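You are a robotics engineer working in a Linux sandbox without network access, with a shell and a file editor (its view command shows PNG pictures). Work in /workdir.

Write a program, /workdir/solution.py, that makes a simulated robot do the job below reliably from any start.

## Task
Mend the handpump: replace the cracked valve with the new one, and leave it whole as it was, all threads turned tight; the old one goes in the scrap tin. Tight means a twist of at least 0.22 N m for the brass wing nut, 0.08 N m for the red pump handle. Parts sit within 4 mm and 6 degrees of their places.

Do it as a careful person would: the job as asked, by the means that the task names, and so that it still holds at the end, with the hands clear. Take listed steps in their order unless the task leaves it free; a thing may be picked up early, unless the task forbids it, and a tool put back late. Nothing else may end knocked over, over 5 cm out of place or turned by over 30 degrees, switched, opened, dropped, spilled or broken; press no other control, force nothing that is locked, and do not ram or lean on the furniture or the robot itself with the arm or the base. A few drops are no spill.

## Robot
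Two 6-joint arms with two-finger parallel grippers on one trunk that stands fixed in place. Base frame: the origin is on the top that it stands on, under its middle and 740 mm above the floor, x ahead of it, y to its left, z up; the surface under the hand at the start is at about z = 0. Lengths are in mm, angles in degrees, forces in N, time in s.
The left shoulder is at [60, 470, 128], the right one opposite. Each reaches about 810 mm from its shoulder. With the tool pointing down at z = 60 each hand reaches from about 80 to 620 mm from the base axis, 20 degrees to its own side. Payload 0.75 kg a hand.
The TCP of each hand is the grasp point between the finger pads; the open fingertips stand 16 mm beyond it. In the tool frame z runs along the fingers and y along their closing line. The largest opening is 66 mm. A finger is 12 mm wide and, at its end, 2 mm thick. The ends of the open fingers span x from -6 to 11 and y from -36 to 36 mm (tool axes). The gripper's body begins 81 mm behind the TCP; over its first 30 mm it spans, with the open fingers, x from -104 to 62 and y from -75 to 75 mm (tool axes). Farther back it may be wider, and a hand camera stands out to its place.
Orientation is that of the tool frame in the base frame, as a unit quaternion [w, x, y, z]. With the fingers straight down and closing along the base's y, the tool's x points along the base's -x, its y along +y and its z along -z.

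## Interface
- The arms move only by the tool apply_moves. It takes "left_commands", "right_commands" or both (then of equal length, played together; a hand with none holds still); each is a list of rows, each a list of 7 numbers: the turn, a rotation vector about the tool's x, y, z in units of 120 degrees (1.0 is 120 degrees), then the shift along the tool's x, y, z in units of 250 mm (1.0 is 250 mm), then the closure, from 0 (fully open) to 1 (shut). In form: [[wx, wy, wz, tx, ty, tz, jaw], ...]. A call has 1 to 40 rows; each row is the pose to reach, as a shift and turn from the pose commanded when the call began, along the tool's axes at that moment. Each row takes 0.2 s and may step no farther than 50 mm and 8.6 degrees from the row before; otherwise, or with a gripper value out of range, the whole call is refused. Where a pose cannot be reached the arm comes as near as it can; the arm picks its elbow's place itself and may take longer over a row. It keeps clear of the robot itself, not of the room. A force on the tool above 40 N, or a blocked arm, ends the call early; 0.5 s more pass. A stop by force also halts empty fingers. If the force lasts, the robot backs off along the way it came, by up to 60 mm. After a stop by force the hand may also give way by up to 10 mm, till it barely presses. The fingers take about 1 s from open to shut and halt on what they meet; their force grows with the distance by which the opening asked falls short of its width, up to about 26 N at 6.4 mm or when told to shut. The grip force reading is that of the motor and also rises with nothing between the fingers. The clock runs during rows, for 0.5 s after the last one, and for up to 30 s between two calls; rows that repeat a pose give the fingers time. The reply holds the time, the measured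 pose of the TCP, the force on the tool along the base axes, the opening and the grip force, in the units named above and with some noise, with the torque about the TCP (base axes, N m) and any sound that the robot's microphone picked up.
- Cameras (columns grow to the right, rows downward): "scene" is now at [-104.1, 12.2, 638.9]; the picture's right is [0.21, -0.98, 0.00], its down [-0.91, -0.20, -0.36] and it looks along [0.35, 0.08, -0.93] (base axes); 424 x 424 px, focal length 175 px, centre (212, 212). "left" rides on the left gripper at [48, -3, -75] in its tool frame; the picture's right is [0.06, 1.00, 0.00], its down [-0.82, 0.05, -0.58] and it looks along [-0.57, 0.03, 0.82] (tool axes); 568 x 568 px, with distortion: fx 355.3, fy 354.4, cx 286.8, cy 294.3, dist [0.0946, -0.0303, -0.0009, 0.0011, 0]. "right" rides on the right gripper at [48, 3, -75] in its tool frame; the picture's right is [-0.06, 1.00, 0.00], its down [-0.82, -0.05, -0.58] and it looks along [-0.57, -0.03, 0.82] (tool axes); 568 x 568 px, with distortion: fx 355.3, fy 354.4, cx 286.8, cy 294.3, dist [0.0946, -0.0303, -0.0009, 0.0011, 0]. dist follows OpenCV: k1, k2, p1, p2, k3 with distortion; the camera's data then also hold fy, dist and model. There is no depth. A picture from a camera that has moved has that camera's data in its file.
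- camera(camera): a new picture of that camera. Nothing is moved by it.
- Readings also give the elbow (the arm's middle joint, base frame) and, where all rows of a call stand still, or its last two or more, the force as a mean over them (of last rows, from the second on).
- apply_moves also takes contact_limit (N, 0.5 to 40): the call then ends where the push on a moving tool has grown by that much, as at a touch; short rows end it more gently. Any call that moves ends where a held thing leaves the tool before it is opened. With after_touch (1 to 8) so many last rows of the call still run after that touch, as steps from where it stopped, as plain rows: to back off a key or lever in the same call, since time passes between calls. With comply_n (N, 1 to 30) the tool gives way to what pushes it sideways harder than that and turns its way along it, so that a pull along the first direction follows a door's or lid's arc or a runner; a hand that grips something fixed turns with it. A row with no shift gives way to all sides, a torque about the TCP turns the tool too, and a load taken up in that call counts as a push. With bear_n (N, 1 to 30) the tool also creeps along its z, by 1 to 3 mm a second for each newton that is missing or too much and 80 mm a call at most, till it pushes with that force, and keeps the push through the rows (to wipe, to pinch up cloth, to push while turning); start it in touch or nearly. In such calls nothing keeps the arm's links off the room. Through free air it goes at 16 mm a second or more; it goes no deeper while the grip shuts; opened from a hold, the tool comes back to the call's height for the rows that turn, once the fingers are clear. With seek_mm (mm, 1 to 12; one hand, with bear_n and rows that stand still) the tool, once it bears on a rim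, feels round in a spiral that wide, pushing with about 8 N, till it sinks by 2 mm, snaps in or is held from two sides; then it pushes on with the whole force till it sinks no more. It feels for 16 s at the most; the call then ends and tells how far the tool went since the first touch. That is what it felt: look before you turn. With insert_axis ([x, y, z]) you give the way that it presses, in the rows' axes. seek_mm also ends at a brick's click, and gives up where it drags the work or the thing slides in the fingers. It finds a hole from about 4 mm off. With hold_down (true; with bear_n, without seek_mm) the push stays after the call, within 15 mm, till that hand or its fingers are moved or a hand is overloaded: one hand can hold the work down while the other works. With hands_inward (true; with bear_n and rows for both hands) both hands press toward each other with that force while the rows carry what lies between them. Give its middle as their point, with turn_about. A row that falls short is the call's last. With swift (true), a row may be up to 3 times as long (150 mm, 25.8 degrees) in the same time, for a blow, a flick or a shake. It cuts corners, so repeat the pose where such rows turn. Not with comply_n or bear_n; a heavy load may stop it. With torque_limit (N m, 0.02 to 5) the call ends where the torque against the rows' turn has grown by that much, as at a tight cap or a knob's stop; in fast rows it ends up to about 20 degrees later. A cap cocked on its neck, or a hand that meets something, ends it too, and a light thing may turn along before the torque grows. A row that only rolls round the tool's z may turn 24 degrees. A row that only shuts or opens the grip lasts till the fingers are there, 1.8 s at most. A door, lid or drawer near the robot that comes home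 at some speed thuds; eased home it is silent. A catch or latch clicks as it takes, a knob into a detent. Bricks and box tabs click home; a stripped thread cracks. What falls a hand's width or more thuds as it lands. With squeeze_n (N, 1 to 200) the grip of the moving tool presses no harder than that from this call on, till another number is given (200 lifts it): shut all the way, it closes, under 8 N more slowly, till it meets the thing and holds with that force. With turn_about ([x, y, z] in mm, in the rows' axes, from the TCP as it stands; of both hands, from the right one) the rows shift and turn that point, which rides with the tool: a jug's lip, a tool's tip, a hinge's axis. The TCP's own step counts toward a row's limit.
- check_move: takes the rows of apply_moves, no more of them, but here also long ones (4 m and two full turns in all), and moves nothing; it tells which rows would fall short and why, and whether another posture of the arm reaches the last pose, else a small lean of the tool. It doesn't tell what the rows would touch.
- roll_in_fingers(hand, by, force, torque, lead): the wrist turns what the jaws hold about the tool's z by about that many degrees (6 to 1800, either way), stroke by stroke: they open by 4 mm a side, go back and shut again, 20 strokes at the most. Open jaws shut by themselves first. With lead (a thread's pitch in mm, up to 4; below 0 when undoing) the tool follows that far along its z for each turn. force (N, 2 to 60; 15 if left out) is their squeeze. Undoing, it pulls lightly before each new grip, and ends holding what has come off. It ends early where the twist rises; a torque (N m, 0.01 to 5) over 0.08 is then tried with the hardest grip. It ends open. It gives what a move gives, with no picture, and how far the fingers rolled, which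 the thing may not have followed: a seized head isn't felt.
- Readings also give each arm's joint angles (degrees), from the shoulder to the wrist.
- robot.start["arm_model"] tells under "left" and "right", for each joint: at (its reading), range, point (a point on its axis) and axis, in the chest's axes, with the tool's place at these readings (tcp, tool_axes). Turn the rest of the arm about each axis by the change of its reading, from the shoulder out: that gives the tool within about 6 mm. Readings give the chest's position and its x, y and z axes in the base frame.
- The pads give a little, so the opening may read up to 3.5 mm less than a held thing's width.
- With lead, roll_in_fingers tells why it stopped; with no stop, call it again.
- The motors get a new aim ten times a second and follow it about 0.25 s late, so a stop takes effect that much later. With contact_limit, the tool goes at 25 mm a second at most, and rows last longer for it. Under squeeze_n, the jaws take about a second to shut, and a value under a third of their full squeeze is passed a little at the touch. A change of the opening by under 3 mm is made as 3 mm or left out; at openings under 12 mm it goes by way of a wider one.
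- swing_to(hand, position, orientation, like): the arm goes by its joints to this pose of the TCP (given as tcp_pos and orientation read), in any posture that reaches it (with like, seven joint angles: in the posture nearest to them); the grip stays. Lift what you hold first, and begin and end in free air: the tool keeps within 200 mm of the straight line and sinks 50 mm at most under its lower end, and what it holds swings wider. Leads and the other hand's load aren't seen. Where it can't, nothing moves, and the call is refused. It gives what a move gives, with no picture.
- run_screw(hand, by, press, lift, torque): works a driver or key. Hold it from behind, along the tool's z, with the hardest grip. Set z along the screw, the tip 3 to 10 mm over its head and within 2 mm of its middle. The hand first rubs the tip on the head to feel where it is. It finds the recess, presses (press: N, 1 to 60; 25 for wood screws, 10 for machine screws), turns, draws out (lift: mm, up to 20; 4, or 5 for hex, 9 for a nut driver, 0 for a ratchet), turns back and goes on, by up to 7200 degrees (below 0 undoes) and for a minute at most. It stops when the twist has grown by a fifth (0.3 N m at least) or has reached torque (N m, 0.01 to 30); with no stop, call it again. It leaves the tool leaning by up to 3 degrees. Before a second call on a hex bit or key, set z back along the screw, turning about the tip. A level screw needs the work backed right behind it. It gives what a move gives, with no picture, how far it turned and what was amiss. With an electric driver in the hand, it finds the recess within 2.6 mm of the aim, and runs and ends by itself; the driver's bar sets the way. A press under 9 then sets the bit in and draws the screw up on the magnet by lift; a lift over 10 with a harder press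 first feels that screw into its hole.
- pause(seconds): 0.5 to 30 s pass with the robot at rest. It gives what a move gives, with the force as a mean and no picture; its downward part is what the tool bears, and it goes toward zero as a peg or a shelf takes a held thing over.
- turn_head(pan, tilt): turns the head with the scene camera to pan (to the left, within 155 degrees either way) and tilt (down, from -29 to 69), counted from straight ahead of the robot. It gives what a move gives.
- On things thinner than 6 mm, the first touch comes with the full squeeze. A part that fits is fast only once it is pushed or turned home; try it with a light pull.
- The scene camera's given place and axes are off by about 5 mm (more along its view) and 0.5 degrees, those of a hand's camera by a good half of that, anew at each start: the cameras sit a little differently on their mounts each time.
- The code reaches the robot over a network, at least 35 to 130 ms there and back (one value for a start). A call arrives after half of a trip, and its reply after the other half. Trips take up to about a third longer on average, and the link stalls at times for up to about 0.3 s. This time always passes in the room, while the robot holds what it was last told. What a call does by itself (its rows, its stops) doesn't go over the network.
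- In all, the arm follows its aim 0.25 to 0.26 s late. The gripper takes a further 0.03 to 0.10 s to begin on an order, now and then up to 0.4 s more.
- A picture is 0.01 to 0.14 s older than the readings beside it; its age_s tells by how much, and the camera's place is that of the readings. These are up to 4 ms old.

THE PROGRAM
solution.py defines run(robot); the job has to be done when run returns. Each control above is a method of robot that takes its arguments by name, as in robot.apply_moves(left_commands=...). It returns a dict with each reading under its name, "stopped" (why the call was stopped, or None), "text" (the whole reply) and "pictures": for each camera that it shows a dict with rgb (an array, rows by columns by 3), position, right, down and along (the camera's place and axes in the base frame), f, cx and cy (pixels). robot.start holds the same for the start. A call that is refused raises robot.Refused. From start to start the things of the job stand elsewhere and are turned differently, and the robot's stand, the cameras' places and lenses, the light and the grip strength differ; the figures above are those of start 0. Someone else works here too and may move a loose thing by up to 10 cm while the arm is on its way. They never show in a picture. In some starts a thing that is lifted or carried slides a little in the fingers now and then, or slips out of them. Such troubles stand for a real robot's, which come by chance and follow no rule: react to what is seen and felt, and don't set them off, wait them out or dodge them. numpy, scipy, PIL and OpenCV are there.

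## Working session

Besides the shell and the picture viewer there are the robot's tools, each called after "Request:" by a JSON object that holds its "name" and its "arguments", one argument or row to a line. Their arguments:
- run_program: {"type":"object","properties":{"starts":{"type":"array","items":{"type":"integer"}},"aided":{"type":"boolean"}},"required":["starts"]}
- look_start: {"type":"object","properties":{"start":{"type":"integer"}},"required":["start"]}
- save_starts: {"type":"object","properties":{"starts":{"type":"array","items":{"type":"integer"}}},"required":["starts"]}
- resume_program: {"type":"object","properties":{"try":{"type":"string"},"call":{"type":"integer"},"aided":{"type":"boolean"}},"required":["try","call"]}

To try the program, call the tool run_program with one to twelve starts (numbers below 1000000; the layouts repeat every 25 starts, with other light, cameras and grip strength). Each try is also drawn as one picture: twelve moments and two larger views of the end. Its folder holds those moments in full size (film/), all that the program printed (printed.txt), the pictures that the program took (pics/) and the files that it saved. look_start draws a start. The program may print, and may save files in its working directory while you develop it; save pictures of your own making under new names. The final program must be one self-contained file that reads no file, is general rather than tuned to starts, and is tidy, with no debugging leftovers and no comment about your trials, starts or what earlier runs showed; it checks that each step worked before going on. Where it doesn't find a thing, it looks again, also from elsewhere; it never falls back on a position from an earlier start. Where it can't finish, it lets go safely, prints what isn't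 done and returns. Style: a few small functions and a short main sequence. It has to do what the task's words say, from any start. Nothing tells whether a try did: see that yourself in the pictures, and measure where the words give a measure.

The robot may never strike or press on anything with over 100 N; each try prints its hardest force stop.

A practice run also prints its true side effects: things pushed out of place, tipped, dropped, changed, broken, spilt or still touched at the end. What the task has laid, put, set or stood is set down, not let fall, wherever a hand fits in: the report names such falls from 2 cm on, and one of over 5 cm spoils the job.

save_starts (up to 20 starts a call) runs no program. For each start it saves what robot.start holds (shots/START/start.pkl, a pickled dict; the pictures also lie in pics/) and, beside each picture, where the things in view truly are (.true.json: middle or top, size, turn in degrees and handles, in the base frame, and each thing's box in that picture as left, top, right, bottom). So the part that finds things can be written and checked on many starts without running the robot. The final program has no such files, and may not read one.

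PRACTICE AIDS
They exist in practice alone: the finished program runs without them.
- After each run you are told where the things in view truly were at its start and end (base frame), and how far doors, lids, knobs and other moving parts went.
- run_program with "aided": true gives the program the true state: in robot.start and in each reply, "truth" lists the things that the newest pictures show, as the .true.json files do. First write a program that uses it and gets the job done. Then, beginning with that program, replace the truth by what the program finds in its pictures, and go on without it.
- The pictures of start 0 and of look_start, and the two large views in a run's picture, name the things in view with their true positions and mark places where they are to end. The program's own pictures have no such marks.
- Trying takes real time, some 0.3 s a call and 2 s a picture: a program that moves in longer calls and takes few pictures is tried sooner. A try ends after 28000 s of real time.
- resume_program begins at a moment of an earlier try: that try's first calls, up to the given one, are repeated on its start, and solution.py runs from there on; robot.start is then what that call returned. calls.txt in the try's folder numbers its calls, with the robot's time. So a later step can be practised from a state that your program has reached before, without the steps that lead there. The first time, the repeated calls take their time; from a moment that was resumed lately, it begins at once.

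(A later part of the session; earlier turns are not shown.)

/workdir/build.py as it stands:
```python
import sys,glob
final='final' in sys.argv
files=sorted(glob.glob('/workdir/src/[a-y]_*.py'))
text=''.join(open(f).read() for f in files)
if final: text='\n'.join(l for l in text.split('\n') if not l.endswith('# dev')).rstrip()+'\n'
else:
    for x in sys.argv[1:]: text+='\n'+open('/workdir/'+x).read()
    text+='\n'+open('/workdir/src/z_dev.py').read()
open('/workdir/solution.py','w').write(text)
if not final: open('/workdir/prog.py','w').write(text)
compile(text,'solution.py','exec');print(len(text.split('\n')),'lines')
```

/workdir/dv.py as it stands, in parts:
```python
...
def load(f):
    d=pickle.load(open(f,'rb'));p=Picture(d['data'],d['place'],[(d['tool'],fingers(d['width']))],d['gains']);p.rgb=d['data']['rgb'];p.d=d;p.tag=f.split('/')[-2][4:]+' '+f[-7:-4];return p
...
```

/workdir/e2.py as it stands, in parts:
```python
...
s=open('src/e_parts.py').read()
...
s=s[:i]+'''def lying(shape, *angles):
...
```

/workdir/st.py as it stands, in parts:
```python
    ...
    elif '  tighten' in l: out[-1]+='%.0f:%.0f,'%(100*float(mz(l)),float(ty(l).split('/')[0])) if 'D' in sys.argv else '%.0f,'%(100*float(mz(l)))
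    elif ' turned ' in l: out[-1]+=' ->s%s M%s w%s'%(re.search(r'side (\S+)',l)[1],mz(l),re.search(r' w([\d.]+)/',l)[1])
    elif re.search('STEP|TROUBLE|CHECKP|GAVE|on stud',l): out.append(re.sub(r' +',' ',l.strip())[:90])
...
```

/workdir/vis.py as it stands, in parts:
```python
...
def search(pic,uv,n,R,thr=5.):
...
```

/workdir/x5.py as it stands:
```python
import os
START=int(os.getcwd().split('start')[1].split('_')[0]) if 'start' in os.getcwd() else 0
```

```bash
cd /workdir; sed -i "s/elif ' turned ' in l: out\[-1\]+=' ->s%s M%s w%s'%(/elif ' turned ' in l: out[-1]+=' ->%s s%s M%s w%s'%(l.split()[3][:4],/" st.py; for s in 31 32 33; do echo == $s; python3 st.py 33 $s 11 zz | awk '{n=gsub(/,/,",")} /STEP|TROUBLE/||/->(0\.[6-9]|1\.)/' | sed -E 's/seen[-0-9]+ //; s/ M[-0-9.]+ w/ w/' | cut -c1-210; done
```

```text
== 31
2136 r gap0.3 T121/147 side-59 w2.8 7,19,12,17,37,27,33,42,45, ->1.12 s-81 w3.1
2148.4 c1737 STEP right strokes 31
2164 l gap0.4 T-11/147 side85 w38.8 29,19,20,21,24,19,20,14,24,26,25,33,33,20,22,28,28,18,28,22,28,30,18,14,16,34,18,20,31,16,18,24,23,22,30,22,27,24,22,21,24,30,19,20,10,27,15,4,17, ->0.93 s1 w16.1
2215 l gap0.3 T-23/147 side70 w38.8 25,25,16,15,21,12,25,20,10,13,31,25,27,19,18,17,31,38,26,17,26,25,33,24,32,32,25,33,35,16,26,30,21,35,31,33,20,23,21,11,29,55, ->1.08 s3 w38.1
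2254.2 c1853 STEP left strokes 2
2270 r gap-0.7 T105/147 side-74 w2.8 12,15,27,28,41,47, ->1.13 s-83 w3.1
2279.9 c1874 STEP right strokes 1
2297.8 c1889 TROUBLE the left hand leans on something p[ 1.2 -0. 243.5] side 91 lean 58 F[
2304.2 c1897 TROUBLE the left hand leans on something p[ 1.9 2. 244.1] side 91 lean 56 F[-
2313.2 c1908 TROUBLE the left hand leans on something p[ 1.5 1.6 236.9] side 91 lean 57 F[
== 32
2169 r gap0.4 T-86/147 side10 w38.6 11,9,9,4,7,11,11,9,18,18,23,19,24,26,26,20,26,17,21,32,33,38,26,28,32,35,28,31,18,21,18,1,11, ->0.94 s-82 w26.2
2208 r gap-0.3 T-141/147 side-45 w38.6 20,26,28,28,24,31,31,34,29,40,40, ->1.05 s-62 w38.8
2219.9 c1822 STEP right strokes 33
2236 l gap0.3 T-6/147 side92 w38.6 16,14,15,16,19,23,20,14,21,16,25,21,24,23,25,24,23,28,23,21,30,18,25,28,31,32,23,28,27,32,32,27,31,27,33,34,36,34,32,36,37,42, ->1.03 s14 w38.8
2272.4 c1879 STEP left strokes 1
== 33
2114 r gap0.9 T-89/147 side7 w38.6 15,15,18,17,25,26,23,23,21,28,29,31,29,36,33,38,35, ->1.01 s-27 w38.8
2130.9 c1710 STEP right strokes 27
2147 l gap0.4 T-95/147 side93 w16.7 15,18,16,8,3,3,11,27,24,28,30,29,30,27,31,34,36,31,39,43, ->1.11 s41 w16.0
2166.9 c1746 STEP left strokes 1
```

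```bash
cd /workdir; for s in 31 32 33 36 39 40 41 43 44; do echo -n "$s: "; ./lg 33 $s "see piston" 200 12 | sed -E 's/.*see piston ([0-9.]+) .*\) T.*yaw ([-0-9.]+).*/\1:\2/' | tr '\n' ' '; echo -n " | ck2 "; ./lg 33 $s "see piston" 200 2 3 | head -1 | sed -E 's/.*see piston ([0-9.]+) .*\) T.*yaw ([-0-9.]+).*/\1:\2/'; done; ./lg 33 31 "piston|TROUBLE|STOP" 200 12
```

```text
31: 0.80:-163.0 0.84:-161.0 0.80:-157.0 0.84:-144.0 0.80:-91.0  | ck2 0.81:-111.0
32: 0.89:-94.0 0.90:-90.0  | ck2 0.87:-108.0
33: 0.85:-97.0 0.83:-90.0  | ck2 0.88:-105.0
36: 0.87:-97.0 0.91:-89.0  | ck2 0.86:-100.0
39: 0.78:-98.0 0.85:-89.0  | ck2 898.1 c653 see piston 0.89 [-0.46 1.23 163.1 0.51 -2.52 -0.68] ([0.5 -2.5 50.3] yaw 163.1 t0.9) None
40: 0.92:-92.0  | ck2 0.91:-105.0
41: 0.82:-95.0 0.82:-90.0  | ck2 0.80:-106.0
43: 0.88:-91.0  | ck2 0.78:-107.0
44: 0.84:-93.0 0.74:-90.0  | ck2 0.87:-107.0
2290.4 c1881 see piston 0.80 [-0.89 -1.22 106.69 -0.2 -0.68 -0.13] ([2. -2.2 50.7] yaw 106.5 t1.3) T[piston [1, -2, 131] yaw -163.0 t2 z [51.0, 211.0]]
2297.8 c1889 TROUBLE the left hand leans on something p[1.2 -0. 243.5] side 91 lean 58 F[-0.6, 0.6, 25.5] w60.5/0.9
2302.2 c1895 see piston 0.84 [-2.18 -1.46 107.61 1.8 -3.06 0.19] ([1.8 -3.1 51.2] yaw 107.6 t2.3) T[piston [-1, -2, 131] yaw -161.0 t3 z [50.0, 212.0]]
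2304.2 c1897 TROUBLE the left hand leans on something p[1.9 2. 244.1] side 91 lean 56 F[-0.1, 0.9, 20.7] w60.1/0.2
2310.2 c1905 see piston 0.80 [-1.03 -0.6 111.74 1.22 -2.71 -0.13] ([1.2 -2.7 50.9] yaw 111.7 t1.0) T[piston [1, -1, 131] yaw -157.0 t1 z [51.0, 211.0]]
2313.2 c1908 TROUBLE the left hand leans on something p[1.5 1.6 236.9] side 91 lean 57 F[-4.2, 6.2, 23.1] w60.1/0.1
2317.6 c1914 see piston 0.84 [-1.49 -0.69 125.18 2.25 -2.17 -0.08] ([2.2 -2.2 50.9] yaw 125.2 t1.3) T[piston [1, -1, 131] yaw -144.0 t1 z [51.0, 211.0]]
2328.3 c1925 grip piston 17.20 [-0.04 0.17 0.45 0.25 0.58 -0. ] p[0.2 2.6 227.1] side 90 lean 55 F[0.1, 0.3, 0.0] M[0.07, -0.02, -0.04] w17.1/33.4 T[piston [0, -1, 131] yaw -90.0 t0 z [51.0, 210.0]]
2332.6 c1930 see piston 0.80 [0.29 -0.52 -0.77 -2.49 -3.36 -0.55] ([-0.7 -3.4 50.5] yaw -0.8 t0.6) T[piston [1, -2, 131] yaw -91.0 t2 z [50.0, 211.0]]
```

```bash
cd /workdir; for s in 36 39 40 41 43 44; do echo == $s; python3 st.py 33 $s 11 zz | awk '/STEP|TROUBLE/||/->(0\.[6-9]|1\.)/' | sed -E 's/seen[-0-9]+ //; s/ M[-0-9.]+ w/ w/' | cut -c1-230; done; cat t_tq.py | head -30
```

```text
== 36
2147 r gap1.4 T-91/147 side6 w38.6 12,18,17,16,19,23,23,25,27,25,30,25,33,31,35,36,29,35,37,40, ->1.05 s-37 w38.8
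2166.9 c1703 STEP right strokes 28
2182 l gap0.5 T-95/147 side93 w16.7 17,9,16,10,10,0,9,28,29,29,31,33,31,33,37,29,33,35,39, ->1.00 s42 w16.0
2202.6 c1736 STEP left strokes 1
== 39
2148 r gap1.5 T-86/147 side12 w38.7 8,12,10,9,13,12,7,14,14,13,27,25,22,20,25,25,28,29,26,30,30,36,37,28,37,37,36,33,33,46, ->1.03 s-70 w38.7
2177.1 c1721 STEP right strokes 28
2193 l gap0.2 T-7/147 side89 w38.7 19,10,15,16,19,25,25,20,17,23,23,21,17,25,28,25,18,20,28,24,32,27,29,28,28,34,32,37,33,31,35,32,31,36,34,32,31,38,41, ->1.03 s16 w38.7
2229.3 c1774 STEP left strokes 1
== 40
1983 r gap0.3 T-87/147 side10 w38.6 7,9,8,6,10,8,9,10,11,17,20,20,23,22,26,26,23,24,24,30,29,33,31,35,38,34,29,27,36,28,38,40, ->1.01 s-75 w38.6
2013.8 c1578 STEP right strokes 28
2030 l gap0.3 T-7/147 side89 w38.6 12,18,9,16,21,22,23,22,25,21,22,20,25,24,27,26,25,28,28,25,27,32,25,28,35,30,31,31,32,29,31,27,32,35,33,32,35,34,36,38,38,35,41,42, ->1.08 s14 w38.9
2069.7 c1638 STEP left strokes 1
== 41
2101 r gap1.7 T-76/147 side12 w38.9 6,3,6,5,6,8,10,7,8,8,13,15,24,27,23,32,22,31,31,34,37,35,42, ->1.01 s-69 w38.7
2123.8 c1659 STEP right strokes 29
2141 l gap0.1 T-7/147 side89 w38.5 12,12,8,14,18,19,26,17,27,23,26,26,24,23,30,24,28,24,21,31,33,27,28,33,31,34,32,33,34,35,29,36,38,40, ->1.03 s20 w38.9
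2172.4 c1708 STEP left strokes 1
== 43
2100 r gap1.5 T-85/147 side10 w38.8 11,12,16,17,13,25,25,26,28,29,28,29,29,31,18,34,33,36,38, ->1.02 s-32 w38.9
2119.5 c1644 STEP right strokes 27
2139 l gap0.4 T-95/147 side93 w16.8 15,19,19,17,9,6,17,30,33,32,37,33,33,38,39, ->1.05 s47 w16.0
2155.5 c1677 STEP left strokes 1
== 44
2091 r gap0.2 T-86/147 side11 w38.6 6,7,7,7,3,8,5,7,13,17,20,17,23,19,26,19,20,22,25,19,32,27,24,28,35,31,35,36,31,38,27,29,28,29,26,20,-1,6, ->0.93 s-83 w38.2
2137 r gap0.6 T-156/147 side-60 w38.6 29,29,35,34,33,37,39,44, ->1.08 s-73 w38.9
2148.4 c1699 STEP right strokes 29
2166 l gap0.3 T-7/147 side89 w38.6 18,12,8,13,20,13,20,21,23,26,22,19,25,25,28,15,26,25,26,26,25,28,29,25,26,32,34,34,34,36,38,37, ->1.00 s32 w38.9
2196.3 c1748 STEP left strokes 1
import re,glob,numpy as np
for r in (30,31):
  for f in sorted(glob.glob('runs/%03d_start*/log.txt'%r)):
    gapv=0;cur=None;res={};tur={};ck=''
    for l in open(f):
        if ' gap ' in l: gapv=float(l.split()[-1])
        elif ' grip ' in l and 'nut' in l:
            cur=l.split()[3][0];s0=int(re.search(r'side (\S+)',l)[1]);n=0
        elif '  tighten' in l and gapv>2:
            n+=1
            if n>2: res.setdefault(cur,[]).append((int(re.search(r'side (\S+)',l)[1]),float(re.search(r'M\[.*, (\S+)\] w',l)[1])))
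        elif ' turned ' in l and gapv>2:
            s=int(re.search(r'side (\S+)',l)[1])
            if s<s0-40: tur.setdefault(cur,[]).append(float(re.search(r'M\[.*, (\S+)\] w',l)[1]))
    o=''
    for k in 'lr':
        if k in tur: o+=' %s end %.2f±%.2f'%(k,np.mean(tur[k]),np.std(tur[k]))
        if k in res:
            a=np.array(res[k]);lo,hi={'l':(2,95),'r':(-80,8)}[k];b=np.clip((a[:,0]-lo)*3//(hi-lo),0,2)
            o+=' steps '+'/'.join('%.2f'%a[b==i,1].mean() if (b==i).any() else '-' for i in range(3))+' sd %.3f n%d'%(a[:,1].std(),len(a))
    if o: print(f[5:-8],o)
```

```bash
cd /workdir; ./lg 33 31 "tighten" 400 11 | tail -50 | head -44 | sed -E 's/ c[0-9]+ tighten//; s/^[0-9.]+ //; s/T\[nut \[[^]]*\]//; s/ z \[.*//' | cut -c1-130
```

```text
-76.50 -76.80 p[1.6 60.8 170.3] side 9 lean 49 F[-2.0, 6.0, -0.7] M[0.04, 0.12, 0.04] w37.5/29.5  yaw -68.0 t0
-78.00 -78.04 p[1.3 61.1 170.2] side 7 lean 49 F[-2.8, 6.4, 0.1] M[-0.2, 0.2, 0.17] w37.5/28.9  yaw -68.0 t0
-1.50 -1.44 p[1.3 62.5 167.1] side 68 lean 48 F[-1.8, 3.0, -0.7] M[-0.09, -0.13, 0.25] w38.8/32.9  yaw -24.0 t0
-3.00 -2.92 p[1.4 62.6 167.1] side 67 lean 48 F[-0.9, -0.4, -0.6] M[0.05, 0.01, 0.25] w38.8/33.3  yaw -25.0 t0
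-4.50 -4.51 p[1.5 62.7 167.1] side 65 lean 48 F[-2.0, 1.1, -1.0] M[-0.06, 0.02, 0.16] w38.8/33.2  yaw -26.0 t0
-6.00 -6.11 p[1.6 62.8 167.2] side 64 lean 48 F[-1.2, -1.1, -2.8] M[-0.01, -0.03, 0.15] w38.8/33.0  yaw -27.0 t0
-7.50 -7.62 p[1.5 63.1 167.1] side 62 lean 48 F[-1.9, 1.9, -0.8] M[-0.03, -0.06, 0.21] w38.8/33.3  yaw -28.0 t0
-9.00 -8.82 p[1.6 63.2 167.2] side 61 lean 48 F[-0.9, -0.3, -2.3] M[0.06, 0.09, 0.12] w38.8/33.4  yaw -29.0 t0
-10.50 -10.38 p[1.7 63.2 167.2] side 59 lean 48 F[-0.7, -2.6, -3.2] M[0.07, 0.03, 0.25] w38.8/32.7  yaw -30.0 t0
-12.00 -12.18 p[2. 63.3 167.2] side 57 lean 48 F[-2.4, -0.2, -2.3] M[-0.04, -0.04, 0.2] w38.8/32.5  yaw -31.0 t0
-13.50 -13.68 p[2. 63.2 167.4] side 56 lean 48 F[0.0, -0.2, -2.3] M[0.09, 0.17, 0.1] w38.8/33.6  yaw -33.0 t0
-15.00 -14.92 p[2.1 63.3 167.4] side 55 lean 48 F[-0.7, 0.8, -3.1] M[0.02, 0.06, 0.13] w38.8/33.0  yaw -33.0 t0
-16.50 -16.35 p[2.3 63.1 167.2] side 53 lean 48 F[-2.5, -0.5, -3.1] M[0.03, -0.01, 0.31] w38.8/33.5  yaw -35.0 t0
-18.00 -18.26 p[2.4 63. 167.3] side 51 lean 48 F[-1.7, -0.9, -3.8] M[-0.03, -0.03, 0.25] w38.8/33.0  yaw -36.0 t0
-19.50 -19.47 p[2.4 63. 167.3] side 50 lean 48 F[1.2, 0.6, -2.7] M[0.1, 0.08, 0.27] w38.8/33.0  yaw -38.0 t0
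-21.00 -20.79 p[2.5 62.9 167.3] side 49 lean 48 F[1.4, 0.5, -4.1] M[-0.05, -0.01, 0.19] w38.8/32.7  yaw -39.0 t0
-22.50 -22.50 p[2.5 62.9 167.2] side 47 lean 48 F[0.7, 4.0, -1.0] M[0.04, 0.01, 0.18] w38.8/33.5  yaw -40.0 t0
-24.00 -24.09 p[2.6 62.8 167.3] side 46 lean 48 F[0.2, 1.0, -2.4] M[0.09, 0.0, 0.17] w38.8/32.3  yaw -42.0 t0
-30.00 -29.84 p[2.9 62.6 167.5] side 40 lean 48 F[-0.6, 1.6, -1.7] M[-0.07, -0.1, 0.31] w38.8/33.2  yaw -47.0 t0
-31.50 -31.18 p[2.9 62.5 167.5] side 39 lean 48 F[-1.0, 0.6, -1.9] M[0.01, 0.07, 0.38] w38.8/32.5  yaw -49.0 t0
-33.00 -32.95 p[2.9 62.4 167.5] side 37 lean 48 F[0.6, 1.3, -2.0] M[0.0, 0.0, 0.26] w38.8/33.2  yaw -51.0 t0
-34.50 -34.12 p[3. 62.4 167.5] side 36 lean 48 F[0.4, 0.6, -3.6] M[0.03, -0.03, 0.17] w38.8/32.6  yaw -52.0 t0
-36.00 -35.94 p[3.1 62.3 167.5] side 34 lean 48 F[-1.2, -1.5, -4.2] M[0.01, 0.01, 0.26] w38.8/32.9  yaw -53.0 t0
-37.50 -37.48 p[3.2 62.3 167.6] side 32 lean 48 F[-1.0, -3.0, -6.2] M[-0.04, 0.03, 0.25] w38.8/32.4  yaw -54.0 t0
-39.00 -38.71 p[3.2 62.2 167.7] side 31 lean 48 F[-0.1, 0.5, -4.3] M[-0.01, 0.01, 0.33] w38.8/33.0  yaw -56.0 t0
-40.50 -40.45 p[3.4 62.2 167.7] side 29 lean 48 F[-1.5, -0.7, -4.1] M[-0.1, -0.03, 0.24] w38.8/32.9  yaw -57.0 t0
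-42.00 -41.95 p[3.4 62.2 167.8] side 28 lean 48 F[0.3, 1.9, -2.1] M[-0.05, -0.06, 0.32] w38.8/33.1  yaw -58.0 t0
-43.50 -43.32 p[3. 62. 167.8] side 26 lean 48 F[-1.4, 0.2, -4.2] M[-0.19, -0.05, 0.32] w38.8/33.6  yaw -60.0 t0
-45.00 -44.58 p[3.1 61.9 167.9] side 25 lean 49 F[-0.9, -0.6, -4.8] M[-0.03, -0.03, 0.25] w38.8/33.1  yaw -61.0 t0
-46.50 -46.51 p[3.3 61.8 168. ] side 23 lean 48 F[-1.2, 1.7, -3.0] M[0.03, -0.01, 0.33] w38.8/33.5  yaw -62.0 t0
-48.00 -47.81 p[3.3 61.8 167.9] side 22 lean 48 F[-0.9, 2.4, -1.6] M[-0.01, -0.04, 0.35] w38.8/33.0  yaw -63.0 t0
-49.50 -49.23 p[3.3 61.7 167.9] side 21 lean 49 F[-1.3, 0.8, -0.8] M[0.15, 0.07, 0.16] w38.8/32.9  yaw -65.0 t0
-51.00 -50.82 p[3.5 61.6 167.9] side 19 lean 48 F[-0.5, 0.4, -3.0] M[-0.03, -0.04, 0.26] w38.8/33.4  yaw -66.0 t0
-52.50 -52.28 p[3.5 61.5 168. ] side 18 lean 49 F[-1.4, 0.7, -3.5] M[-0.04, 0.01, 0.3] w38.8/33.2  yaw -67.0 t0
-54.00 -54.13 p[3.9 61.4 168.1] side 16 lean 48 F[-2.2, 0.9, -4.8] M[-0.07, 0.02, 0.21] w38.8/32.5  yaw -68.0 t0
-55.50 -55.17 p[3.8 61.3 168.2] side 15 lean 48 F[-1.3, 1.4, -3.5] M[-0.22, -0.1, 0.35] w38.8/33.2  yaw -69.0 t0
-57.00 -56.76 p[3.6 61.2 168.3] side 13 lean 48 F[-2.1, 0.5, -3.5] M[-0.04, -0.03, 0.31] w38.8/33.1  yaw -70.0 t0
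-58.50 -58.71 p[3. 60.9 168.1] side 11 lean 48 F[-2.6, 0.4, -3.8] M[-0.18, -0.06, 0.33] w38.8/33.2  yaw -71.0 t0
-60.00 -59.80 p[3. 60.9 168.2] side 10 lean 48 F[-1.1, -0.1, -2.6] M[0.09, 0.02, 0.2] w38.4/33.0  yaw -71.0 t0
-61.50 -61.57 p[3.2 60.8 168.4] side 8 lean 48 F[-1.6, 1.2, -4.1] M[-0.09, -0.03, 0.23] w38.4/32.4  yaw -72.0 t0
-63.00 -62.57 p[3.4 60.7 168.5] side 7 lean 48 F[-1.5, -0.9, -4.1] M[-0.02, -0.01, 0.21] w38.4/32.9  yaw -72.0 t0
-64.50 -64.26 p[4.2 60.7 168.8] side 6 lean 49 F[-1.5, -0.9, -4.4] M[-0.12, -0.11, 0.11] w38.4/32.7  yaw -72.0 t0
-66.00 -65.61 p[4.5 60.8 168.7] side 5 lean 49 F[-1.0, -0.1, -5.0] M[-0.18, 0.13, 0.29] w38.1/32.5  yaw -72.0 t0
-67.50 -66.65 p[5.1 60.6 168.7] side 3 lean 49 F[0.4, 0.9, -4.6] M[-0.4, 0.43, 0.55] w38.1/33.5  yaw -71.0 t0
```

```bash
cd /workdir; cat > t_tq2.py <<'E'
import re,glob,numpy as np
for f in sorted(glob.glob('runs/033_start*/log.txt')):
    st=[];gapv=0
    for l in open(f):
        if ' gap ' in l: gapv=float(l.split()[-1])
        elif ' grip ' in l and 'nut' in l: st.append(dict(a=l.split()[3][0],gap=gapv,w=float(re.search(r' w([\d.]+)/',l)[1]),r=[]))
        elif '  tighten' in l: st[-1]['r'].append((int(re.search(r'side (\S+)',l)[1]),*map(float,re.search(r'M\[(.*?)\] w',l)[1].split(','))))
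    o=''
    for k in 'lr':
        S=[s for s in st if s['a']==k and s['r']]
        S=[s for s in S if np.mean([x[3] for x in s['r']])<.15 and len(s['r'])<26]
        if not S: continue
        a=np.vstack([s['r'][2:] for s in S]);lo,hi={'l':(2,95),'r':(-80,8)}[k];b=np.clip((hi-a[:,0])*4//(hi-lo),0,3)
        o+=' | %s n%d '%(k,len(S))+'/'.join('%.2f'%a[b==i,3].mean() if (b==i).any() else '-' for i in range(4))+' sd %.3f'%(np.diff(a[:,3]).std()/1.41)+' strokes '+' '.join('%s%d'%('T' if s['w']>30 else 'h',100*np.mean([x[3] for x in s['r']])) for s in S)
    if o: print(f[9:-8],o)
E
python3 t_tq2.py
cat > solution.py <<'E'
import numpy as np
def run(robot):
    z=[0.]*7
    for name,f in (('1row',lambda:robot.apply_moves(left_commands=[z])),('4still',lambda:robot.apply_moves(left_commands=[z]*4)),
                   ('move+3',None),('pause',lambda:robot.pause(seconds=.6))):
        R=[]
        for i in range(14):
            R.append(f() if f else robot.apply_moves(left_commands=[[0,0,.01*(-1)**i,0,0,0,0]]*4))
        print(name,[np.std([r[k] for r in R],0).round(3).tolist() for k in('left_force','left_torque','right_torque')],round(R[-1]['t']-R[-2]['t'],2),[k for k in R[-1] if 'mean' in k])
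    print(R[-1]['text'][:600])
E
```

```text
start31  | l n6 0.05/0.07/0.08/0.08 sd 0.021 strokes T7 h6 T6 h7 T7 h8 | r n7 0.06/0.07/0.06/0.05 sd 0.029 strokes h5 h4 h5 T5 h6 T6 h6
start32  | l n6 0.06/0.09/0.10/0.10 sd 0.023 strokes T8 h9 T7 h8 T8 h8 | r n8 0.05/0.06/0.05/0.04 sd 0.028 strokes h5 h4 T5 h3 h6 T5 h4 h5
start33  | l n7 0.07/0.08/0.09/0.09 sd 0.020 strokes T8 h7 T7 h7 T8 h8 T7 | r n5 0.08/0.09/0.10/0.10 sd 0.023 strokes h6 T9 h8 T10 h9
start36  | l n7 0.06/0.07/0.08/0.07 sd 0.023 strokes T6 h5 T7 h6 T7 h7 T8 | r n5 0.07/0.06/0.05/0.05 sd 0.026 strokes h4 h5 h5 T6 h6
start39  | l n6 0.06/0.08/0.08/0.08 sd 0.022 strokes T10 h5 T7 h9 T6 h7 | r n5 0.07/0.05/0.06/0.04 sd 0.025 strokes h5 h6 T6 h3 h5
start40  | l n6 0.06/0.07/0.08/0.07 sd 0.019 strokes T7 h7 T7 h6 T7 h5 | r n5 0.05/0.06/0.06/0.05 sd 0.024 strokes T4 T5 h6 T5 h5
start41  | l n6 0.05/0.06/0.07/0.07 sd 0.024 strokes T6 h6 T7 h4 T5 h6 | r n3 0.04/0.06/0.04/0.05 sd 0.027 strokes h5 T3 h5
start43  | l n8 0.05/0.09/0.11/0.11 sd 0.022 strokes h8 T9 h10 T9 h8 T8 h8 T9 | r n6 0.07/0.06/0.06/0.06 sd 0.021 strokes T5 T5 T4 h5 T7 h6
start44  | l n6 0.05/0.09/0.10/0.10 sd 0.024 strokes T7 h9 T8 h8 T8 h8 | r n5 0.07/0.08/0.09/0.08 sd 0.021 strokes h6 T9 h8 T7 h5
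```

Request:
{"name": "run_program", "arguments": {
  "starts": [31,40],
  "aided": true
}}

```text
start 31: the program ran to its end; ended at 67 s after 56 calls; force stops 0; side effects: none; picture: runs/034_start31/film.png
truly, at the start (base frame, mm): new valve middle [155.0, 259.0, 11.0], turned -171.0 degrees; pump barrel middle [105.0, 80.0, 85.0], turned -90.0 degrees; pump piston middle [130.0, 80.0, 130.0], turned -90.0 degrees; pump head plate middle [130.0, 80.0, 141.0], turned -90.0 degrees; brass wing nut middle [130.0, 140.0, 158.0], turned -90.0 degrees; brass wing nut middle [130.0, 20.0, 158.0], turned -90.0 degrees; red pump handle middle [130.0, 80.0, 215.0], turned -90.0 degrees; cis scrap top [120.0, -265.0, 4.0], turned -107.0 degrees; leaflet middle [384.0, 381.0, 133.0], turned -96.0 degrees; scrap tin middle [120.0, -265.0, 15.0], turned -107.0 degrees; press ring middle [280.0, -160.0, 18.0], turned -98.0 degrees
truly, at the end (base frame, mm): new valve middle [155.0, 259.0, 11.0], turned -171.0 degrees; pump barrel middle [105.0, 80.0, 85.0], turned -90.0 degrees; pump piston middle [130.0, 80.0, 130.0], turned -90.0 degrees; pump head plate middle [130.0, 80.0, 141.0], turned -90.0 degrees; brass wing nut middle [130.0, 140.0, 158.0], turned -90.0 degrees; brass wing nut middle [130.0, 20.0, 158.0], turned -90.0 degrees; red pump handle middle [130.0, 80.0, 215.0], turned -90.0 degrees; cis scrap top [120.0, -265.0, 4.0], turned -107.0 degrees; leaflet middle [384.0, 381.0, 133.0], turned -96.0 degrees; scrap tin middle [120.0, -265.0, 15.0], turned -107.0 degrees; press ring middle [280.0, -160.0, 18.0], turned -98.0 degrees
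1row [[0.393, 0.359, 0.532], [0.027, 0.015, 0.023], [0.017, 0.017, 0.01]] 0.8 ['left_mean force', 'right_mean force']
4still [[0.384, 0.513, 0.407], [0.021, 0.017, 0.02], [0.022, 0.017, 0.018]] 1.4 ['left_mean force', 'right_mean force']
move+3 [[0.738, 0.666, 1.118], [0.028, 0.026, 0.038], [0.019, 0.021, 0.024]] 1.4 ['left_mean force', 'right_mean force']
pause [[0.405, 0.451, 0.467], [0.012, 0.023, 0.022], [0.024, 0.028, 0.017]] 1.2 ['left_mean force', 'right_mean force']
t: 66.9
left_tcp_pos: [294.7, 298.9, 353.6]
left_orientation: [-0.006, 0.004, 1.0, 0.006]
left_force: [0.0, 0.5, 0.0]
left_mean force: [0.19, -0.01, 0.24]
left_torque: [-0.03, 0.03, -0.03]
left_grip_width: 66.0
left_gripper_force: 0.0
left_joint angles: [36.1, -7.7, 0.0, 74.1, -0.1, 114.6, 35.5]
left_elbow: [75.3, 459.1, 433.0]
right_tcp_pos: [300.6, -469.9, 324.1]
right_orientation: [-0.007, -0.003, 1.0, -0.002]
right_force: [0.8, -0.6, -0.8]
right_mean force: [0.14, -0.1, -0.05]
right_torque: [0.0, -0.02, 0.0]
right_grip_width: 66.0
right_gripper_force: 0.0
right_joint angles: [0.3, -19.1, 0

start 40: the program ran to its end; ended at 67 s after 56 calls; force stops 0; side effects: none; picture: runs/034_start40/film.png
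truly, at the start (base frame, mm): new valve middle [205.0, 338.0, 11.0], turned -48.0 degrees; pump barrel middle [105.0, 80.0, 85.0], turned -90.0 degrees; pump head plate middle [130.0, 80.0, 141.0], turned -90.0 degrees; red pump handle middle [130.0, 80.0, 215.0], turned -90.0 degrees; leaflet middle [411.0, 370.0, 133.0], turned -79.0 degrees; press ring middle [280.0, -160.0, 18.0], turned -98.0 degrees
truly, at the end (base frame, mm): new valve middle [205.0, 338.0, 11.0], turned -48.0 degrees; pump barrel middle [105.0, 80.0, 85.0], turned -90.0 degrees; pump head plate middle [130.0, 80.0, 141.0], turned -90.0 degrees; red pump handle middle [130.0, 80.0, 215.0], turned -90.0 degrees; leaflet middle [411.0, 370.0, 133.0], turned -79.0 degrees; press ring middle [280.0, -160.0, 18.0], turned -98.0 degrees
1row [[0.437, 0.65, 0.348], [0.021, 0.023, 0.021], [0.017, 0.018, 0.022]] 0.8 ['left_mean force', 'right_mean force']
4still [[0.481, 0.472, 0.481], [0.027, 0.014, 0.017], [0.013, 0.021, 0.024]] 1.4 ['left_mean force', 'right_mean force']
move+3 [[0.521, 0.532, 0.615], [0.019, 0.028, 0.025], [0.022, 0.017, 0.023]] 1.3 ['left_mean force', 'right_mean force']
pause [[0.475, 0.484, 0.722], [0.019, 0.022, 0.019], [0.026, 0.015, 0.022]] 1.2 ['left_mean force', 'right_mean force']
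t: 66.9
left_tcp_pos: [257.9, 385.7, 354.9]
left_orientation: [-0.005, -0.001, 1.0, 0.004]
left_force: [0.8, 0.4, 0.7]
left_mean force: [0.37, 0.45, 0.35]
left_torque: [0.02, 0.0, -0.03]
left_grip_width: 66.0
left_gripper_force: 0.1
left_joint angles: [23.3, -21.5, 0.0, 86.8, -0.2, 115.5, 23.3]
left_elbow: [10.0, 491.9, 429.0]
right_tcp_pos: [300.5, -469.4, 324.3]
right_orientation: [-0.009, -0.004, 1.0, -0.001]
right_force: [0.3, 1.4, 0.0]
right_mean force: [0.27, 0.0, -0.06]
right_torque: [0.02, 0.0, -0.02]
right_grip_width: 66.0
right_gripper_force: 0.1
right_joint angles: [0.2, -19.0, 0.0,
```

```bash
cd /workdir; python3 build.py x5.py; python3 - <<'E'
import pickle,glob
for f in (sorted(glob.glob('runs/033_start40/p*.pkl'))[k] for k in (3,-2)):
    for t in pickle.load(open(f,'rb'))['truth']:
        if 'nut' in t['name'] or 'plate' in t['name'] or 'handle' in t['name']: print({k:v for k,v in t.items() if 'box' not in k})
E
ls runs/033_start40 | grep -v "^p[0-9]\|^ck"; tail -3 runs/033_start40/calls.txt | cut -c1-200
for s in 0 3; do echo == $s; python3 st.py 32 $s t0 zz | grep -E " r gap|CHECKPOINT end|STEP" | grep -E "w3[0-9]|CHECK|STEP" | sed -E 's/seen[-0-9]+ //; s/STOP\([^)]*\) //' | cut -c1-140 | tail -14;  python3 st.py 32 $s end zz D | sed -n '/STEP/,$p' | cut -c1-330; done
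```

```text
1487 lines
{'name': 'pump head plate', 'centre': [130.0, 80.0, 141.0], 'size': [150.0, 58.0, 12.0], 'yaw': -90.0, 'tilt': 0, 'foot_top_z': [135.0, 147.0]}
{'name': 'brass wing nut', 'centre': [130.0, 140.0, 158.0], 'size': [40.0, 18.0, 23.0], 'yaw': -90.0, 'tilt': 0, 'foot_top_z': [147.0, 170.0]}
{'name': 'red pump handle', 'centre': [130.0, 80.0, 215.0], 'size': [72.0, 18.0, 27.0], 'yaw': -90.0, 'tilt': 0, 'foot_top_z': [201.0, 228.0]}
{'name': 'pump head plate', 'centre': [130.0, 80.0, 141.0], 'size': [150.0, 58.0, 12.0], 'yaw': -90.0, 'tilt': 0, 'foot_top_z': [135.0, 147.0]}
{'name': 'brass wing nut', 'centre': [130.0, 140.0, 159.0], 'size': [40.0, 18.0, 23.0], 'yaw': -7.0, 'tilt': 0, 'foot_top_z': [147.0, 170.0]}
{'name': 'brass wing nut', 'centre': [130.0, 20.0, 158.0], 'size': [40.0, 18.0, 23.0], 'yaw': -157.0, 'tilt': 0, 'foot_top_z': [147.0, 170.0]}
{'name': 'red pump handle', 'centre': [131.0, 80.0, 215.0], 'size': [72.0, 18.0, 27.0], 'yaw': -93.0, 'tilt': 0, 'foot_top_z': [201.0, 229.0]}
calls.txt
film
film.png
log.txt
paths.pk
pics
printed.txt
solution.py
1642 2074.9 s apply_moves
1643 2075.0 s camera
1644 2077.6 s apply_moves
== 0
290 r gap0.3 T-73/147 side8 w38.5 -11,26,22,21,-19,2,3,-1,1,-7,-10,-10,-12,-18, ->p[ s-17 M0.03 w19.2
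395 r gap1.5 T-81/147 side8 w38.8 -5,29,34,34, ->p[ s2 M0.25 w38.8
445 r gap1.2 T-86/147 side8 w38.8 27,37,33,27,36,35,3,12,17,18,17,18,14,14,13,10,21,14,9,6, ->p[ s-27 M0.06 w33.6
474 r gap1.3 T-90/147 side4 w38.8 -18,42,44, ->p[ s-4 M0.23 w38.8
524 r gap0.7 T-90/147 side6 w38.8 32,36,42, ->p[ s-3 M0.39 w38.8
572 r gap-0.1 T-90/147 side6 w38.8 -15,34,33,37,40, ->p[ s-3 M0.25 w38.8
624 r gap-1.3 T-90/147 side8 w38.5 STOP( (right hand): the for s-50 M-0.29 T-81/147)  ->p[ s-50 M-0.29 w17.5
664 r gap0.6 T-74/147 side8 w38.5 12,23,17,11,0,7,-6,-8,-11,-9,-8,-6,-8,STOP((right hand): the held s-13 M-0.01 T-33/147)  ->p[ s-13 M-0.01 
754 r gap1.4 T-81/147 side8 w38.8 10,23,30,34,28,34,34,34,27,32,-1,10,10,12,12,9,11,10,7,12,4,0,-1,-8, ->p[ s-31 M-0.05 w33.6
787 r gap1.4 T-90/147 side8 w38.5 32,29,29,31,29,32,40,42, ->p[ s-4 M0.39 w38.8
840 r gap1.6 T-90/147 side8 w38.8 -7,26,31,32,31,42,43, ->p[ s-3 M0.39 w38.8
851.1 c659 CHECKPOINT end
1011 r gap1.1 T-90/147 side5 w38.8 22,30,30,36,37,42, ->p[ s-5 M0.31 w38.8
1043.3 c778 STEP breakaway
1043.3 c778 STEP breakaway
1056 l gap0.9 seen93 T-85/147 side3 w38.8 -35:-85,-34:-85,-36:-84,-35:-84,-33:-82,-32:-81,-31:-79,-29:-78,-27:-76,-23:-74,-21:-73,-24:-72,-18:-70,-18:-69,-16:-67,-13:-65,-10:-64,-12:-62,-11:-61,-7:-59,-8:-58,-8:-56,-9:-55,-4:-53,-
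1100 r gap0.2 seen-90 T-90/147 side-80 w16.4 -7:-90,-3:-90,-8:-90,4:-90,-2:-90,-9:-90,-11:-90,-13:-90,-19:-90,-29:-90,-32:-89,-35:-88,-34:-87,-34:-85,-34:-84,-33:-83,-28:-81,-28:-80,-26:-78,-23:-77,-23:-75,-22:-73,-18:-72,-18:-70,
== 3
152 r gap-0.2 T-90/147 side7 w38.6 4,35,33,38,41, ->p[ s-1 M0.28 w38.9
200 r gap0.3 T-90/147 side6 w38.6 3,35,41,43, ->p[ s1 M0.26 w38.9
248 r gap1.1 T-90/147 side5 w38.9 38,45, ->p[ s-6 M0.45 w38.9
294 r gap1.2 T-90/147 side5 w38.6 -9,38,36,45, ->p[ s0 M0.29 w38.9
341 r gap1.1 T-90/147 side8 w38.4 1,39,38, ->p[ s4 M0.25 w38.9
387 r gap1.1 T-90/147 side6 w38.6 -9,37,39,45, ->p[ s1 M0.26 w38.9
432 r gap1.0 T-90/147 side5 w38.6 -22,29,39,39, ->p[ s-0 M0.26 w38.9
479 r gap0.9 T-90/147 side6 w38.6 26,29,34,40,48, ->p[ s-2 M0.39 w38.6
527 r gap1.1 T-90/147 side7 w38.4 -22,39,38, ->p[ s4 M-0.04 w38.9
572 r gap1.0 T-90/147 side6 w38.6 31,31,44,42, ->p[ s-0 M0.38 w38.9
618 r gap1.1 T-90/147 side6 w38.6 26,36,41, ->p[ s-2 M0.35 w38.9
626.0 c481 CHECKPOINT end
829 r gap0.1 T-90/147 side6 w38.9 -3,42,44, ->p[ s2 M0.12 w38.9
848.6 c630 STEP breakaway
848.6 c630 STEP breakaway
859 l gap0.8 seen100 T-80/147 side9 w38.9 -27:-79,-29:-78,-25:-76,-26:-75,-27:-74,-19:-72,-17:-71,-20:-69,-19:-68,-13:-66,-10:-65,-9:-64,-11:-62,-7:-60,-12:-59,-9:-57,-10:-56,-9:-54,-14:-53,-10:-51,-8:-50,-10:-48,-5:-47,-4:-45,-8:
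901 r gap0.2 seen91 T-90/147 side-80 w16.6 -12:-90,-3:-90,-5:-90,-3:-90,-2:-90,-6:-90,-13:-90,-17:-90,-25:-90,-34:-90,-34:-88,-32:-87,-34:-86,-35:-84,-33:-83,-34:-82,-31:-80,-31:-79,-28:-77,-25:-75,-22:-74,-20:-73,-18:-71,-19:-69,
```

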